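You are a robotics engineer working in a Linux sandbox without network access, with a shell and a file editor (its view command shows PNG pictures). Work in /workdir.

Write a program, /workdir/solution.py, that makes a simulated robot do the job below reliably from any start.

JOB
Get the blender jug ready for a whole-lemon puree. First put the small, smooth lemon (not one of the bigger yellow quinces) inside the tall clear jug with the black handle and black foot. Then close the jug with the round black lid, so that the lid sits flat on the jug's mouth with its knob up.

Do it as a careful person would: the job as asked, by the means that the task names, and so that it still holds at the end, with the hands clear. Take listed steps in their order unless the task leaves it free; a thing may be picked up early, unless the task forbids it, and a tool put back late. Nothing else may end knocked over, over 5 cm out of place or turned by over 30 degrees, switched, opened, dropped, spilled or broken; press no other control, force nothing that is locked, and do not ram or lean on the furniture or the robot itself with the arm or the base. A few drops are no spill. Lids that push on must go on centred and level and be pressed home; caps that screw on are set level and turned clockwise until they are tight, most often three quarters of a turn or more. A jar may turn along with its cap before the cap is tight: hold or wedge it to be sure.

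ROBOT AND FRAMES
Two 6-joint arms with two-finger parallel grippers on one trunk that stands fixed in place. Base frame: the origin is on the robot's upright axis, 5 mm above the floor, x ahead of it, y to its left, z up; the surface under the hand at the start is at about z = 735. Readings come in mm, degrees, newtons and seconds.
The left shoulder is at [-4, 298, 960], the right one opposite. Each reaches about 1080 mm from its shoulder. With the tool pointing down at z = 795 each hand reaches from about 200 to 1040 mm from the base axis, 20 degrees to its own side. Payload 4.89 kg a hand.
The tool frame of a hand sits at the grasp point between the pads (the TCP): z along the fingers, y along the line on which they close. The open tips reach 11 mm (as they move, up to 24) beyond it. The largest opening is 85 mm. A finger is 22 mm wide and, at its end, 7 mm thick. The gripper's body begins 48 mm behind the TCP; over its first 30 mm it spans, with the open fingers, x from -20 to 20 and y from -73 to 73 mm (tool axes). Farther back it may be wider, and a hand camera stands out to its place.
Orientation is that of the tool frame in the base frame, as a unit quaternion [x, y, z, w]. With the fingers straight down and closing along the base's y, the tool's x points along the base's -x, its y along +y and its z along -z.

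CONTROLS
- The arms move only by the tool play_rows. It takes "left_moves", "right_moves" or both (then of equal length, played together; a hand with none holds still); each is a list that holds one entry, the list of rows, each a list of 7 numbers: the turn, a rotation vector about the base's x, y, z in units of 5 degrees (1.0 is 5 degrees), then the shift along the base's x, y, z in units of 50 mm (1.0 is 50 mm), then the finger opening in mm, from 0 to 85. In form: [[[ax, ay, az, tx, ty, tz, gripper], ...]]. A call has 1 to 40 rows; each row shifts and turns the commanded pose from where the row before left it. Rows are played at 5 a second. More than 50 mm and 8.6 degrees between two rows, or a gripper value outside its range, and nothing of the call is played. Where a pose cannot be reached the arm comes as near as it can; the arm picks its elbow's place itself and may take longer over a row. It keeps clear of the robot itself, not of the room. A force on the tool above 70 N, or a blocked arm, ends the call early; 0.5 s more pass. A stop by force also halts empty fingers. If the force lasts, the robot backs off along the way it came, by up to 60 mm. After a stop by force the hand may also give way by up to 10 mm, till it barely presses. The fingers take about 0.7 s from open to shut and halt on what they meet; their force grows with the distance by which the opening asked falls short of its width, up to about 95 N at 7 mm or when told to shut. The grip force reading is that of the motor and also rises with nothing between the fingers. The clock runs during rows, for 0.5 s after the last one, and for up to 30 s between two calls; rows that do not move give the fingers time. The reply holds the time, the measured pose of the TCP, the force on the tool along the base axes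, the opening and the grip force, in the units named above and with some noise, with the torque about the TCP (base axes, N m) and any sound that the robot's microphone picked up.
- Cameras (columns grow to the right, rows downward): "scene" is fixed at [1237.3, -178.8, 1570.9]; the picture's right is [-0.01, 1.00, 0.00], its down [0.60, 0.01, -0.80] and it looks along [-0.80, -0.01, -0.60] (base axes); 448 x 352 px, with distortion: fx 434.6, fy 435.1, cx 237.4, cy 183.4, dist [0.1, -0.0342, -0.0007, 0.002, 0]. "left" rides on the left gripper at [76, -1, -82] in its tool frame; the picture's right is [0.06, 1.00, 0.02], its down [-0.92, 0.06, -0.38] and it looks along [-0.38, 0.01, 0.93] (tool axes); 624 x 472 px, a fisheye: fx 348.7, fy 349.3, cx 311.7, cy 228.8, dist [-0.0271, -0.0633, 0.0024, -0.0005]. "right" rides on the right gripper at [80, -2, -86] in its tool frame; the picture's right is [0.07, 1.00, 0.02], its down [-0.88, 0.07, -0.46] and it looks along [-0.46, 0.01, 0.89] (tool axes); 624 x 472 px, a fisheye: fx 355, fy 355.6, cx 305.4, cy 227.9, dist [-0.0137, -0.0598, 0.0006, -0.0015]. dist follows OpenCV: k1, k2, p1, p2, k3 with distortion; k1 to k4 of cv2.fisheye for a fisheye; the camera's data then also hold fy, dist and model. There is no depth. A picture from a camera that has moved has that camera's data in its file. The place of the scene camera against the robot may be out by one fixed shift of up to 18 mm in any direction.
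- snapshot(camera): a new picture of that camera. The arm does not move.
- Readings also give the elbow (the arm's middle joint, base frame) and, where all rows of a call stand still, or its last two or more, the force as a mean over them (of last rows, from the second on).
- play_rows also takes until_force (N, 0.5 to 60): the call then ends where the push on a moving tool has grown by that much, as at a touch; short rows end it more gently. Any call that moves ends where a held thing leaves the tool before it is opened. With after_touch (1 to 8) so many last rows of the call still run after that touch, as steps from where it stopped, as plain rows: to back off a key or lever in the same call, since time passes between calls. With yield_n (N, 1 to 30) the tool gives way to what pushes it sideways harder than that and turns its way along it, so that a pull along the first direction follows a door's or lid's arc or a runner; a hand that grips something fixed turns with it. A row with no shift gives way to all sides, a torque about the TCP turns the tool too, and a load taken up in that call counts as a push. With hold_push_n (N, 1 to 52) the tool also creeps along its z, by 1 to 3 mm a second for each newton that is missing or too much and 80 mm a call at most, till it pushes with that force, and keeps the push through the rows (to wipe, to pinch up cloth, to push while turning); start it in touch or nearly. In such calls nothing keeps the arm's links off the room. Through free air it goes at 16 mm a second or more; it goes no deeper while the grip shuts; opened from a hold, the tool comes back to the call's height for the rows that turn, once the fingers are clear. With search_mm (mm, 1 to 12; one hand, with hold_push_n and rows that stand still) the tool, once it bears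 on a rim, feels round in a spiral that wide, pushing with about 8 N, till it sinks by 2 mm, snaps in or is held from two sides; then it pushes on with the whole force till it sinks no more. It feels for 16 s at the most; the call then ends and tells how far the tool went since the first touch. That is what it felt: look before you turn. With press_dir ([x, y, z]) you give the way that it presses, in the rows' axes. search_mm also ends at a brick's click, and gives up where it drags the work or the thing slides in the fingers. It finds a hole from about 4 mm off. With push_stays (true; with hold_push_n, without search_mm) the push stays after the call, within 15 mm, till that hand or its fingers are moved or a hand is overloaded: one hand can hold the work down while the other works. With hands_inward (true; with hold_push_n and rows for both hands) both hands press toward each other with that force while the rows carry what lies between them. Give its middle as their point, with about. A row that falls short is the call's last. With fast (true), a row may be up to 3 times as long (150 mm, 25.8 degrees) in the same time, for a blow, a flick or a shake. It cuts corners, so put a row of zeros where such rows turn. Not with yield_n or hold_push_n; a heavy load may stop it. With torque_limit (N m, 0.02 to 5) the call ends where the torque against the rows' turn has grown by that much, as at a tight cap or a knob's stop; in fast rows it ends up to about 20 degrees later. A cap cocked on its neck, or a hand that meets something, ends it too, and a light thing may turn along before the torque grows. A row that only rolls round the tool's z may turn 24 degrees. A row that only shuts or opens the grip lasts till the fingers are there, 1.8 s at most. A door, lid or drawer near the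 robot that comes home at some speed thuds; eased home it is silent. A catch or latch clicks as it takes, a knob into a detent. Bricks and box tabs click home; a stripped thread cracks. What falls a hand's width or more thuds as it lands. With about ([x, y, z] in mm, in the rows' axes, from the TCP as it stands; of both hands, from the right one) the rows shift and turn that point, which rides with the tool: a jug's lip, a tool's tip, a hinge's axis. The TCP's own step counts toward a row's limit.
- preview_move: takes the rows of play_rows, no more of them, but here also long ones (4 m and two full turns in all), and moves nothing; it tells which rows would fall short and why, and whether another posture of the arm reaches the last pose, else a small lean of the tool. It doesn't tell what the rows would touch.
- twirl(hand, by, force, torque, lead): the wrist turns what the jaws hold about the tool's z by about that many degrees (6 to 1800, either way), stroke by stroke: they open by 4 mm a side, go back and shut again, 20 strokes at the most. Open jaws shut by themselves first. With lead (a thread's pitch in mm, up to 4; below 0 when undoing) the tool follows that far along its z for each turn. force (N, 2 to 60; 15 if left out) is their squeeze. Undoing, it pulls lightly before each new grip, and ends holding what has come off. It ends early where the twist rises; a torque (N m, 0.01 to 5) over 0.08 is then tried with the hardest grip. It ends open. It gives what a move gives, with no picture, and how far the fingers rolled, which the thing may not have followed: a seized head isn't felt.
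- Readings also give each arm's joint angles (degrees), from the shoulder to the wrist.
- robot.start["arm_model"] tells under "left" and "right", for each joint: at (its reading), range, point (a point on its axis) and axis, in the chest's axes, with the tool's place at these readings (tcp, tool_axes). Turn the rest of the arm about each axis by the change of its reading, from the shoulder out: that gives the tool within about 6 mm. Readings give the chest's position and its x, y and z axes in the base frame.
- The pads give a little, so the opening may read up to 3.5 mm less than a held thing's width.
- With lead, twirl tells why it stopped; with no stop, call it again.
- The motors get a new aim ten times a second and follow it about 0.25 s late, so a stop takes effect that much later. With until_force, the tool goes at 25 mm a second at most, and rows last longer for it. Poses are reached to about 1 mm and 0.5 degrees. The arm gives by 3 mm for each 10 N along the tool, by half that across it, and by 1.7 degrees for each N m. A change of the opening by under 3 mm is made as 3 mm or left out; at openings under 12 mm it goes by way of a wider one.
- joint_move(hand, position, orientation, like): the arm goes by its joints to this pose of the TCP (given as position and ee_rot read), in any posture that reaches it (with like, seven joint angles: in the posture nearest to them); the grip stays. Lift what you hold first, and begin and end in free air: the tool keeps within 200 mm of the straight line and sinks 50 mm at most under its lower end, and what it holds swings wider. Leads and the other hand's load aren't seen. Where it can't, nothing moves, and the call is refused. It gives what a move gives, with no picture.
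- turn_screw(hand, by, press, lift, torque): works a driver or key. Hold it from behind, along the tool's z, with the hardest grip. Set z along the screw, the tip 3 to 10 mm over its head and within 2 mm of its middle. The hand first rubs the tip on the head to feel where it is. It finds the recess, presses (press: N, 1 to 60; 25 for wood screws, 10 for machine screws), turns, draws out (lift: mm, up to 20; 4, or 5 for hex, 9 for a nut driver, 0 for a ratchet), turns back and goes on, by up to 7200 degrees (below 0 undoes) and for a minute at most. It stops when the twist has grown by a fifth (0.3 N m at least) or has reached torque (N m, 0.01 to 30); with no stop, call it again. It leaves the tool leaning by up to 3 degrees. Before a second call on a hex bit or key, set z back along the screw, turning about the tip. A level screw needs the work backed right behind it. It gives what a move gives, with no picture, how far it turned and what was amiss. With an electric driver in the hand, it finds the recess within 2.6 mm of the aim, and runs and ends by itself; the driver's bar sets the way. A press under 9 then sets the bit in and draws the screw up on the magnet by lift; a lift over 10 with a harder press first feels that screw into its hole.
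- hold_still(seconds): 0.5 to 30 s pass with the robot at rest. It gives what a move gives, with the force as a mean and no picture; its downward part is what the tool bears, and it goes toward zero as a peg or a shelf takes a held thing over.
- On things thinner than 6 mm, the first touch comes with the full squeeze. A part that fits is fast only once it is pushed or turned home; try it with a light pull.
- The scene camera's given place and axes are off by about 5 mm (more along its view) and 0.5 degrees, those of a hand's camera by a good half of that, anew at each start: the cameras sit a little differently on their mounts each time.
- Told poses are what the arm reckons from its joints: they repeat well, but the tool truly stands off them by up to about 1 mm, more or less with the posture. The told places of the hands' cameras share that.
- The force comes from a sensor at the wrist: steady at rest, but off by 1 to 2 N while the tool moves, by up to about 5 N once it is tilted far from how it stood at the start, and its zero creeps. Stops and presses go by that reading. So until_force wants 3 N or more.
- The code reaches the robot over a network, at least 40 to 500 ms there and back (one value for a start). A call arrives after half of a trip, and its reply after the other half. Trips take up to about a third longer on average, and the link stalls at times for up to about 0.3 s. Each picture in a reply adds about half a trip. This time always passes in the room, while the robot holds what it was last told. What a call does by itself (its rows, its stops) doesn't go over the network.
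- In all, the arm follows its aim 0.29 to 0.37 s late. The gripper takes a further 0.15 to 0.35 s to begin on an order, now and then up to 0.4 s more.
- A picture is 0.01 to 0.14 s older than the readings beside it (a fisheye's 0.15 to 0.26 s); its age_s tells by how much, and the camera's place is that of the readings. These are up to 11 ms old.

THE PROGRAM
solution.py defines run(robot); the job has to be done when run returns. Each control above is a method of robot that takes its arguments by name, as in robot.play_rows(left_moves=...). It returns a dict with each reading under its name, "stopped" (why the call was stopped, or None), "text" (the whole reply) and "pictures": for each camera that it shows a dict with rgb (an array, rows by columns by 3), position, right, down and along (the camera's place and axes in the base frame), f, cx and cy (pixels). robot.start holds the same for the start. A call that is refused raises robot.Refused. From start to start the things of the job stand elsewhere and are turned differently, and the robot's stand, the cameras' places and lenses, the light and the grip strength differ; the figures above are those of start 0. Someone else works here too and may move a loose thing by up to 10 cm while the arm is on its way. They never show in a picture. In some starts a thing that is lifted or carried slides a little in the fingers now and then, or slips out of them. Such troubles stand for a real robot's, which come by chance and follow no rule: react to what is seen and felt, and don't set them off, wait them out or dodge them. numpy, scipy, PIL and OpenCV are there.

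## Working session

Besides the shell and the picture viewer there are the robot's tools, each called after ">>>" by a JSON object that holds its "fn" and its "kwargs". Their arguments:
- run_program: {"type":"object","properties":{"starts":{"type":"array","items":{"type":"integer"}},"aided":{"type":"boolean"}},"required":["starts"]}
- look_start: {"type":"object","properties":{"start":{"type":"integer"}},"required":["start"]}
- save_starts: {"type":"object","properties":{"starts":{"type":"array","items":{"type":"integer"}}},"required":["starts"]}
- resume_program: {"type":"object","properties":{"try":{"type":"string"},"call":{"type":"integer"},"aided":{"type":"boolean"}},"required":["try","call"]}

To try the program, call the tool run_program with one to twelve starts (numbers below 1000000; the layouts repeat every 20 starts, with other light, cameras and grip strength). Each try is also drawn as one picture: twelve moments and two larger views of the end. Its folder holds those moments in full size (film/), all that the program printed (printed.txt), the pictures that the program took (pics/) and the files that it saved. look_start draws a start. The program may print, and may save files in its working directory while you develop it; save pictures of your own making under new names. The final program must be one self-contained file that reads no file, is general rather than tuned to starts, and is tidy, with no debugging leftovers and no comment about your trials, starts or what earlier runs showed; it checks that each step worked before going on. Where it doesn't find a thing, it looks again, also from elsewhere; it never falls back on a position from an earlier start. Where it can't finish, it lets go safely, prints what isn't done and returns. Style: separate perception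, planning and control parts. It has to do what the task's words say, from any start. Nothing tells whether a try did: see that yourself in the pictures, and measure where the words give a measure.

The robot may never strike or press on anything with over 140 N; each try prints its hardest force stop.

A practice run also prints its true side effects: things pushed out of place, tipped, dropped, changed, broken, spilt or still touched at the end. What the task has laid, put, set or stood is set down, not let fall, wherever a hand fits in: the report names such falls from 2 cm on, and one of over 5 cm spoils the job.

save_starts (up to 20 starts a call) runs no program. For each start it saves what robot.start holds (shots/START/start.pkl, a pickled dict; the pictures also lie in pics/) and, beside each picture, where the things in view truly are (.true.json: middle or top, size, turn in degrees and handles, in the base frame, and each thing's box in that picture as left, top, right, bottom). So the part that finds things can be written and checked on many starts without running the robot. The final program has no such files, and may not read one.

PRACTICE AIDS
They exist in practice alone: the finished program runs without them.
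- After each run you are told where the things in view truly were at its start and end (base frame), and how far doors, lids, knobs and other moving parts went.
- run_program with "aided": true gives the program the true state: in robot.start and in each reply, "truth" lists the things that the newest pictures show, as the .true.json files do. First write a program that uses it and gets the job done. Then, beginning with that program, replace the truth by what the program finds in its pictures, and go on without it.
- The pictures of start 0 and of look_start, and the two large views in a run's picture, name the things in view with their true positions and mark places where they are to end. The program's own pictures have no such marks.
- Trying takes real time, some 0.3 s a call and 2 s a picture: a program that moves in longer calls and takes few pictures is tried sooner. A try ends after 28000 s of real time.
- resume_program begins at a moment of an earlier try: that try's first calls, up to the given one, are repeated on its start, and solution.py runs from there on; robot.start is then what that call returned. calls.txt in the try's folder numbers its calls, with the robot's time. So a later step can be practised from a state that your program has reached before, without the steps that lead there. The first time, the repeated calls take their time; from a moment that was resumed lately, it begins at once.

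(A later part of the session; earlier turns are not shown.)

>>> {"fn": "run_program", "kwargs": {"starts": [37,40,41,42,44,49,53,56,61], "aided": true}}

```text
start 37: the program ran to its end; ended at 289 s after 125 calls; force stops 0; side effects: none; picture: runs/018_start37/film.png
truly, at the start (base frame, mm): lemon middle [741.0, -408.0, 799.0], turned -92.0 degrees; blender jug middle [629.0, 70.0, 869.0], turned 175.0 degrees; blender lid middle [556.0, 275.0, 789.0], turned -19.0 degrees; pink rose middle [454.0, -269.0, 840.0], turned -92.0 degrees; red rose middle [436.0, -302.0, 843.0], turned -92.0 degrees; evening primrose flower middle [480.0, -301.0, 836.0], turned -89.0 degrees; short yarrow sprig middle [448.0, -291.0, 805.0], turned -92.0 degrees; clover sprig middle [451.0, -307.0, 799.0], turned -92.0 degrees; mint sprig middle [514.0, -296.0, 808.0], turned -93.0 degrees; bottle cap middle [444.0, -201.0, 780.0], turned -92.0 degrees; pink yarrow sprig middle [435.0, -345.0, 806.0], turned -92.0 degrees; thyme sprig middle [530.0, -327.0, 805.0], turned -92.0 degrees; lemon balm sprig middle [508.0, -330.0, 813.0], turned -91.0 degrees; white yarrow sprig middle [452.0, -361.0, 814.0], turned -90.0 degrees
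truly, at the end (base frame, mm): lemon middle [629.0, 73.0, 826.0], turned 3.0 degrees; blender jug middle [629.0, 70.0, 869.0], turned 175.0 degrees; blender lid middle [653.0, 67.0, 973.0], turned -11.0 degrees; open primrose flower middle [444.0, -434.0, 853.0], turned -92.0 degrees; mixing beaker middle [440.0, -430.0, 852.0], turned -154.0 degrees; peppermint sprig middle [433.0, -427.0, 841.0], turned -92.0 degrees; jar lid middle [601.0, 533.0, 895.0], turned 120.0 degrees; wooden spoon middle [466.0, -741.0, 933.0], turned 26.0 degrees; mortar middle [492.0, 483.0, 817.0], turned -122.0 degrees; red rose middle [436.0, -302.0, 843.0], turned -92.0 degrees; evening primrose flower middle [480.0, -301.0, 836.0], turned -89.0 degrees; white yarrow sprig middle [452.0, -361.0, 814.0], turned -90.0 degrees; pink rose middle [454.0, -269.0, 840.0], turned -92.0 degrees; marigold sprig middle [475.0, -359.0, 812.0], turned -91.0 degrees; wide cooking pot middle [493.0, -717.0, 881.0], turned -92.0 degrees; pink yarrow sprig middle [435.0, -345.0, 806.0], turned -92.0 degrees
truly, parts that move: spray button slides from 0 (shut) to 5 (open) mm: -0 at the start, -0 to -0 on the way, -0 at the end; lid safety pin slides from 0 (shut) to 5 (open) mm: -0 at the start, -0 to 3.6 on the way, 3.5 at the end; dial turns from 0 (shut) to 355 (open) degrees: 0 at the start, 0 to 0 on the way, 0 at the end
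#68 Trouble: the lid has moved.
#125 Done: the lemon is in the jug and the lid sits flat on its mouth.
cpu 23

start 40: the program ran to its end; ended at 224 s after 105 calls; force stops 0; side effects: none; picture: runs/018_start40/film.png
truly, at the start (base frame, mm): lemon middle [665.0, -492.0, 767.0], turned -96.0 degrees; blender jug middle [466.0, -4.0, 845.0], turned -96.0 degrees; blender lid middle [393.0, 223.0, 756.0], turned -179.0 degrees; lid middle [695.0, 121.0, 1016.0], turned 66.0 degrees; olive oil bottle middle [695.0, 121.0, 879.0], turned 66.0 degrees; jar lid middle [564.0, 335.0, 856.0], turned -56.0 degrees
truly, at the end (base frame, mm): lemon middle [445.0, 12.0, 797.0], turned 9.0 degrees; blender jug middle [466.0, -4.0, 845.0], turned -96.0 degrees; blender lid middle [468.0, 22.0, 962.0], turned 166.0 degrees; open primrose flower middle [329.0, -495.0, 828.0], turned -96.0 degrees; mixing beaker middle [325.0, -490.0, 827.0], turned -159.0 degrees; peppermint sprig middle [318.0, -486.0, 814.0], turned -96.0 degrees; jar lid middle [564.0, 335.0, 856.0], turned -56.0 degrees; evening primrose flower middle [382.0, -349.0, 808.0], turned -95.0 degrees; red rose middle [332.0, -346.0, 813.0], turned -96.0 degrees; mortar middle [414.0, 517.0, 780.0], turned -90.0 degrees; pink rose middle [355.0, -311.0, 810.0], turned -97.0 degrees; white yarrow sprig middle [345.0, -414.0, 784.0], turned -94.0 degrees; rosebud sprig middle [392.0, -415.0, 783.0], turned -94.0 degrees; marigold sprig middle [372.0, -413.0, 781.0], turned -95.0 degrees; lemon balm sprig middle [410.0, -384.0, 783.0], turned -95.0 degrees; rosemary sprig middle [396.0, -411.0, 775.0], turned -95.0 degrees
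truly, parts that move: lid safety pin slides from 0 (shut) to 5 (open) mm: -0 at the start, -0 to -0 on the way, -0 at the end; spray button slides from 0 (shut) to 5 (open) mm: -0 at the start, -0 to -0 on the way, -0 at the end
#33 Trouble: the right arm was stopped in row 2 (right hand): the held thing left the tool; the commanded pose is now the measured one.
#105 Done: the lemon is in the jug and the lid sits flat on its mouth.
cpu 21

start 41: the program ran to its end; ended at 216 s after 101 calls; force stops 0; side effects: none; picture: runs/018_start41/film.png
truly, at the start (base frame, mm): lemon middle [983.0, -331.0, 759.0], turned -93.0 degrees; blender jug middle [904.0, 205.0, 834.0], turned 178.0 degrees; blender lid middle [668.0, 297.0, 748.0], turned 174.0 degrees
truly, at the end (base frame, mm): lemon middle [951.0, 191.0, 788.0], turned 148.0 degrees; blender jug middle [904.0, 205.0, 834.0], turned 178.0 degrees; blender lid middle [930.0, 204.0, 949.0], turned 171.0 degrees; soap dispenser pump middle [704.0, 492.0, 882.0], slid to -0.0 (shut 0.0, open 13.0)
truly, parts that move: soap dispenser pump slides from 0 (shut) to 13 (open) mm: -0 at the start, -0 to -0 on the way, -0 at the end; lid safety pin slides from 0 (shut) to 5 (open) mm: -0 at the start, -0 to 3.9 on the way, 3.9 at the end; spray button slides from 0 (shut) to 5 (open) mm: -0 at the start, -0 to -0 on the way, -0 at the end
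#101 Done: the lemon is in the jug and the lid sits flat on its mouth.
cpu 19

start 42: the program ran to its end; ended at 260 s after 125 calls; force stops 0; side effects: none; picture: runs/018_start42/film.png
truly, at the start (base frame, mm): lemon middle [723.0, -491.0, 785.0], turned -94.0 degrees; blender jug middle [528.0, 10.0, 862.0], turned 173.0 degrees; blender lid middle [411.0, 326.0, 774.0], turned -61.0 degrees; pink rose middle [406.0, -326.0, 828.0], turned -94.0 degrees; evening primrose flower middle [435.0, -363.0, 826.0], turned -92.0 degrees; red rose middle [385.0, -362.0, 831.0], turned -94.0 degrees; mint sprig middle [473.0, -358.0, 794.0], turned -95.0 degrees; short yarrow sprig middle [399.0, -351.0, 791.0], turned -94.0 degrees; thyme sprig middle [490.0, -394.0, 790.0], turned -93.0 degrees; clover sprig middle [401.0, -369.0, 785.0], turned -94.0 degrees; lemon balm sprig middle [465.0, -396.0, 800.0], turned -93.0 degrees; pink yarrow sprig middle [382.0, -410.0, 792.0], turned -94.0 degrees; rosemary sprig middle [452.0, -424.0, 793.0], turned -92.0 degrees; white yarrow sprig middle [401.0, -429.0, 802.0], turned -91.0 degrees; rosebud sprig middle [448.0, -428.0, 801.0], turned -91.0 degrees; patterned bowl middle [432.0, -389.0, 781.0], turned -94.0 degrees
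truly, at the end (base frame, mm): lemon middle [533.0, 23.0, 815.0], turned 2.0 degrees; blender jug middle [528.0, 10.0, 862.0], turned 173.0 degrees; blender lid middle [555.0, 6.0, 979.0], turned -85.0 degrees; open primrose flower middle [390.0, -511.0, 845.0], turned -94.0 degrees; mixing beaker middle [386.0, -506.0, 844.0], turned -156.0 degrees; peppermint sprig middle [378.0, -503.0, 832.0], turned -94.0 degrees; red rose middle [385.0, -362.0, 831.0], turned -94.0 degrees; evening primrose flower middle [435.0, -363.0, 826.0], turned -92.0 degrees; pink rose middle [406.0, -326.0, 828.0], turned -94.0 degrees; mortar middle [433.0, 514.0, 799.0], turned -102.0 degrees; white yarrow sprig middle [401.0, -429.0, 802.0], turned -91.0 degrees; bunch of leaves middle [386.0, -506.0, 783.0], turned -94.0 degrees; pink yarrow sprig middle [382.0, -410.0, 792.0], turned -94.0 degrees; marigold sprig middle [428.0, -427.0, 798.0], turned -92.0 degrees; rosebud sprig middle [448.0, -428.0, 801.0], turned -91.0 degrees; lemon balm sprig middle [465.0, -396.0, 800.0], turned -93.0 degrees
truly, parts that move: body lotion pump bottle pump slides from 0 (shut) to 13 (open) mm: -0 at the start, -0 to -0 on the way, -0 at the end; lid safety pin slides from 0 (shut) to 5 (open) mm: -0 at the start, -0 to -0 on the way, -0 at the end
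#68 Trouble: the lid has moved.
#125 Done: the lemon is in the jug and the lid sits flat on its mouth.
cpu 25

start 44: the program ran to its end; ended at 186 s after 93 calls; force stops 0; side effects: none; picture: runs/018_start44/film.png
truly, at the start (base frame, mm): lemon middle [790.0, -366.0, 856.0], turned -90.0 degrees; blender jug middle [513.0, 110.0, 934.0], turned -2.0 degrees; blender lid middle [459.0, 385.0, 845.0], turned 179.0 degrees; pink rose middle [463.0, -221.0, 901.0], turned -90.0 degrees; red rose middle [444.0, -259.0, 904.0], turned -90.0 degrees; evening primrose flower middle [494.0, -256.0, 897.0], turned -89.0 degrees
truly, at the end (base frame, mm): lemon middle [472.0, 92.0, 885.0], turned -2.0 degrees; blender jug middle [513.0, 109.0, 934.0], turned -2.0 degrees; blender lid middle [487.0, 110.0, 1051.0], turned 139.0 degrees; open primrose flower middle [458.0, -407.0, 917.0], turned -90.0 degrees; mixing beaker middle [454.0, -403.0, 916.0], turned -152.0 degrees; peppermint sprig middle [446.0, -399.0, 903.0], turned -90.0 degrees; wooden spoon middle [496.0, -749.0, 1001.0], turned 28.0 degrees; mortar middle [452.0, 606.0, 874.0], turned -100.0 degrees; red rose middle [444.0, -259.0, 904.0], turned -90.0 degrees; wide cooking pot middle [526.0, -722.0, 945.0], turned -90.0 degrees
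truly, parts that move: body lotion pump bottle pump slides from 0 (shut) to 14 (open) mm: -0 at the start, -0 to -0 on the way, -0 at the end; lid safety pin slides from 0 (shut) to 5 (open) mm: -0 at the start, -0 to -0 on the way, -0 at the end; spray button slides from 0 (shut) to 5 (open) mm: -0 at the start, -0 to -0 on the way, -0 at the end
#93 Done: the lemon is in the jug and the lid sits flat on its mouth.
cpu 19

start 49: the program ran to its end; ended at 190 s after 92 calls; force stops 0; side effects: none; picture: runs/018_start49/film.png
truly, at the start (base frame, mm): lemon middle [755.0, -425.0, 828.0], turned -90.0 degrees; blender jug middle [478.0, 61.0, 903.0], turned 24.0 degrees; blender lid middle [482.0, 315.0, 817.0], turned 12.0 degrees; pink rose middle [440.0, -288.0, 872.0], turned -90.0 degrees; red rose middle [422.0, -325.0, 874.0], turned -89.0 degrees; evening primrose flower middle [470.0, -322.0, 867.0], turned -88.0 degrees; short yarrow sprig middle [435.0, -313.0, 834.0], turned -90.0 degrees; mint sprig middle [506.0, -315.0, 838.0], turned -91.0 degrees; clover sprig middle [439.0, -330.0, 828.0], turned -90.0 degrees
truly, at the end (base frame, mm): lemon middle [461.0, 27.0, 857.0], turned 16.0 degrees; blender jug middle [478.0, 61.0, 903.0], turned 25.0 degrees; blender lid middle [455.0, 51.0, 1015.0], turned -28.0 degrees; open primrose flower middle [437.0, -467.0, 886.0], turned -90.0 degrees; mixing beaker middle [432.0, -463.0, 885.0], turned -152.0 degrees; peppermint sprig middle [425.0, -459.0, 873.0], turned -90.0 degrees; mortar middle [451.0, 527.0, 846.0], turned -143.0 degrees; red rose middle [422.0, -325.0, 874.0], turned -89.0 degrees; screw cap middle [682.0, 461.0, 948.0], turned -135.0 degrees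; evening primrose flower middle [470.0, -322.0, 867.0], turned -88.0 degrees; pink rose middle [440.0, -288.0, 872.0], turned -90.0 degrees; wooden spoon middle [475.0, -795.0, 970.0], turned 29.0 degrees; white yarrow sprig middle [442.0, -387.0, 844.0], turned -87.0 degrees; jar lid middle [398.0, 653.0, 848.0], turned -62.0 degrees; pink yarrow sprig middle [423.0, -371.0, 835.0], turned -90.0 degrees; marigold sprig middle [467.0, -384.0, 841.0], turned -88.0 degrees
truly, parts that move: spray button slides from 0 (shut) to 5 (open) mm: -0 at the start, -0 to -0 on the way, -0 at the end; lid safety pin slides from 0 (shut) to 5 (open) mm: -0 at the start, -0 to -0 on the way, -0 at the end
#92 Done: the lemon is in the jug and the lid sits flat on its mouth.
cpu 18

start 53: the program ran to its end; ended at 394 s after 164 calls; force stops 0; side effects: none; picture: runs/018_start53/film.png
truly, at the start (base frame, mm): lemon middle [796.0, -267.0, 760.0], turned -85.0 degrees; blender jug middle [466.0, 159.0, 827.0], turned -145.0 degrees; blender lid middle [452.0, 343.0, 750.0], turned -9.0 degrees; jar lid middle [648.0, 276.0, 851.0], turned -86.0 degrees; screw cap middle [703.0, 155.0, 867.0], turned 167.0 degrees; jam jar middle [648.0, 276.0, 792.0], turned -86.0 degrees
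truly, at the end (base frame, mm): lemon middle [497.0, 153.0, 786.0], turned 24.0 degrees; blender jug middle [466.0, 159.0, 827.0], turned -145.0 degrees; blender lid middle [486.0, 171.0, 929.0], turned -15.0 degrees; wooden spoon middle [572.0, -622.0, 888.0], turned 33.0 degrees; mortar middle [417.0, 550.0, 778.0], turned -77.0 degrees; open primrose flower middle [513.0, -329.0, 813.0], turned -85.0 degrees; mixing beaker middle [509.0, -325.0, 812.0], turned -147.0 degrees; peppermint sprig middle [502.0, -323.0, 801.0], turned -85.0 degrees; wide cooking pot middle [596.0, -596.0, 838.0], turned -85.0 degrees; jar lid middle [378.0, 673.0, 778.0], turned -69.0 degrees; salve jar middle [378.0, 673.0, 756.0], turned -69.0 degrees; lid middle [483.0, 742.0, 806.0], turned -56.0 degrees; jar lid middle [648.0, 276.0, 851.0], turned -86.0 degrees; left heat knob middle [497.0, -679.0, 759.0], turned to 0.0 degrees (shut 0.0, open 130.0); pestle middle [599.0, 539.0, 751.0], turned -91.0 degrees; red rose middle [489.0, -202.0, 802.0], turned -85.0 degrees
truly, parts that move: lid safety pin slides from 0 (shut) to 5 (open) mm: -0 at the start, -0 to -0 on the way, -0 at the end; left heat knob turns from 0 (shut) to 130 (open) degrees: 0 at the start, 0 to 0 on the way, 0 at the end; spray button slides from 0 (shut) to 5 (open) mm: -0 at the start, -0 to -0 on the way, -0 at the end; dial turns from 0 (shut) to 355 (open) degrees: 0 at the start, 0 to 0 on the way, 0 at the end
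#34 Trouble: the right hand has lost what it held.
#73 Trouble: the right hand has lost what it held.
#164 Done: the lemon is in the jug and the lid sits flat on its mouth.
cpu 33

start 56: the program ran to its end; ended at 178 s after 92 calls; force stops 0; side effects: none; picture: runs/018_start56/film.png
truly, at the start (base frame, mm): lemon middle [782.0, -417.0, 852.0], turned -91.0 degrees; blender jug middle [546.0, 28.0, 927.0], turned -91.0 degrees; blender lid middle [514.0, 248.0, 842.0], turned 134.0 degrees; pink rose middle [470.0, -274.0, 896.0], turned -91.0 degrees; red rose middle [452.0, -310.0, 899.0], turned -91.0 degrees; evening primrose flower middle [500.0, -308.0, 891.0], turned -88.0 degrees; short yarrow sprig middle [465.0, -298.0, 858.0], turned -91.0 degrees; mint sprig middle [536.0, -302.0, 862.0], turned -92.0 degrees; clover sprig middle [468.0, -315.0, 852.0], turned -91.0 degrees; thyme sprig middle [553.0, -334.0, 859.0], turned -90.0 degrees; pink yarrow sprig middle [452.0, -356.0, 859.0], turned -91.0 degrees; lemon balm sprig middle [530.0, -339.0, 867.0], turned -90.0 degrees; white yarrow sprig middle [471.0, -373.0, 869.0], turned -88.0 degrees; open primrose flower middle [463.0, -452.0, 911.0], turned -91.0 degrees; rosemary sprig middle [519.0, -366.0, 860.0], turned -89.0 degrees; rosebud sprig middle [515.0, -370.0, 868.0], turned -88.0 degrees
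truly, at the end (base frame, mm): lemon middle [527.0, 45.0, 880.0], turned -3.0 degrees; blender jug middle [546.0, 28.0, 927.0], turned -91.0 degrees; blender lid middle [547.0, 54.0, 1039.0], turned 118.0 degrees; open primrose flower middle [463.0, -452.0, 911.0], turned -91.0 degrees; peppermint sprig middle [452.0, -445.0, 898.0], turned -91.0 degrees; mixing beaker middle [459.0, -448.0, 910.0], turned -153.0 degrees; red rose middle [452.0, -310.0, 899.0], turned -91.0 degrees; mortar middle [514.0, 472.0, 871.0], turned -47.0 degrees; wooden spoon middle [495.0, -781.0, 996.0], turned 28.0 degrees; lid middle [583.0, 596.0, 904.0], turned -79.0 degrees; jar lid middle [417.0, 668.0, 873.0], turned -60.0 degrees; evening primrose flower middle [500.0, -308.0, 891.0], turned -88.0 degrees; white yarrow sprig middle [471.0, -373.0, 869.0], turned -88.0 degrees; pink rose middle [470.0, -274.0, 896.0], turned -91.0 degrees; pink yarrow sprig middle [452.0, -356.0, 859.0], turned -91.0 degrees; marigold sprig middle [496.0, -370.0, 866.0], turned -89.0 degrees
truly, parts that move: spray button slides from 0 (shut) to 6 (open) mm: -0 at the start, -0 to -0 on the way, -0 at the end; lid safety pin slides from 0 (shut) to 5 (open) mm: -0 at the start, -0 to -0 on the way, -0 at the end
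#92 Done: the lemon is in the jug and the lid sits flat on its mouth.
cpu 18

start 61: the program ran to its end; ended at 723 s after 379 calls; force stops 0; side effects: lemon on the floor; lemon broken; picture: runs/018_start61/film.png
truly, at the start (base frame, mm): lemon middle [983.0, -331.0, 759.0], turned -93.0 degrees; blender jug middle [904.0, 205.0, 834.0], turned 178.0 degrees; blender lid middle [668.0, 297.0, 748.0], turned 174.0 degrees; red rose middle [651.0, -208.0, 803.0], turned -93.0 degrees; pink rose middle [672.0, -172.0, 801.0], turned -93.0 degrees; open primrose flower middle [657.0, -354.0, 818.0], turned -93.0 degrees; evening primrose flower middle [700.0, -208.0, 798.0], turned -91.0 degrees; jar lid middle [672.0, 41.0, 845.0], turned -157.0 degrees; mixing beaker middle [653.0, -349.0, 817.0], turned -155.0 degrees; pink yarrow sprig middle [649.0, -255.0, 766.0], turned -93.0 degrees; short yarrow sprig middle [665.0, -197.0, 764.0], turned -93.0 degrees; white yarrow sprig middle [668.0, -273.0, 775.0], turned -91.0 degrees; mint sprig middle [737.0, -204.0, 768.0], turned -95.0 degrees; marigold sprig middle [693.0, -271.0, 772.0], turned -92.0 degrees; patterned bowl middle [697.0, -234.0, 755.0], turned -93.0 degrees; rosebud sprig middle [713.0, -272.0, 776.0], turned -92.0 degrees
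truly, at the end (base frame, mm): lemon middle [218.0, -734.0, 36.0], turned -99.0 degrees; blender jug middle [904.0, 205.0, 834.0], turned 178.0 degrees; blender lid middle [668.0, 297.0, 748.0], turned 174.0 degrees; soap dispenser pump middle [704.0, 492.0, 882.0], slid to -0.0 (shut 0.0, open 13.0)
truly, parts that move: soap dispenser pump slides from 0 (shut) to 13 (open) mm: -0 at the start, -0 to -0 on the way, -0 at the end; lid safety pin slides from 0 (shut) to 5 (open) mm: -0 at the start, -0 to -0 on the way, -0 at the end; spray button slides from 0 (shut) to 5 (open) mm: -0 at the start, -0 to -0 on the way, -0 at the end; dial turns from 0 (shut) to 355 (open) degrees: 0 at the start, 0 to 0 on the way, 0 at the end; left heat knob turns from 0 (shut) to 130 (open) degrees: 0 at the start, 0 to 0 on the way, 0 at the end; right heat knob turns from 0 (shut) to 130 (open) degrees: 0 at the start, 0 to 0 on the way, 0 at the end
#49 Trouble: the other hand missed the lemon.
#52 Trouble: the right hand has lost what it held.
#82 Trouble: a thing is too far off to look at.
#109 Trouble: a thing is too far off to look at.
#130 Trouble: a thing is too far off to look at.
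#183 Trouble: a thing is too far off to look at.
#212 Trouble: a thing is too far off to look at.
#274 Trouble: the lemon is not in sight.
#346 Trouble: the lemon is not in sight.
#379 Trouble: a thing is too far off to look at.
#379 Not done: the lemon is not in the jug, and the jug is not closed.
cpu 102
```

```bash
cd /workdir; wc -l src/*.py; ls runs* -d; ls
```

```text
   95 src/a_head.py
  548 src/b_perception.py
  214 src/c_planning.py
  129 src/d_control.py
  383 src/e_task.py
   73 src/z_dev.py
 1442 total
runs
build.sh
dev
pics
runs
shots
solution.py
src
start0
v
```

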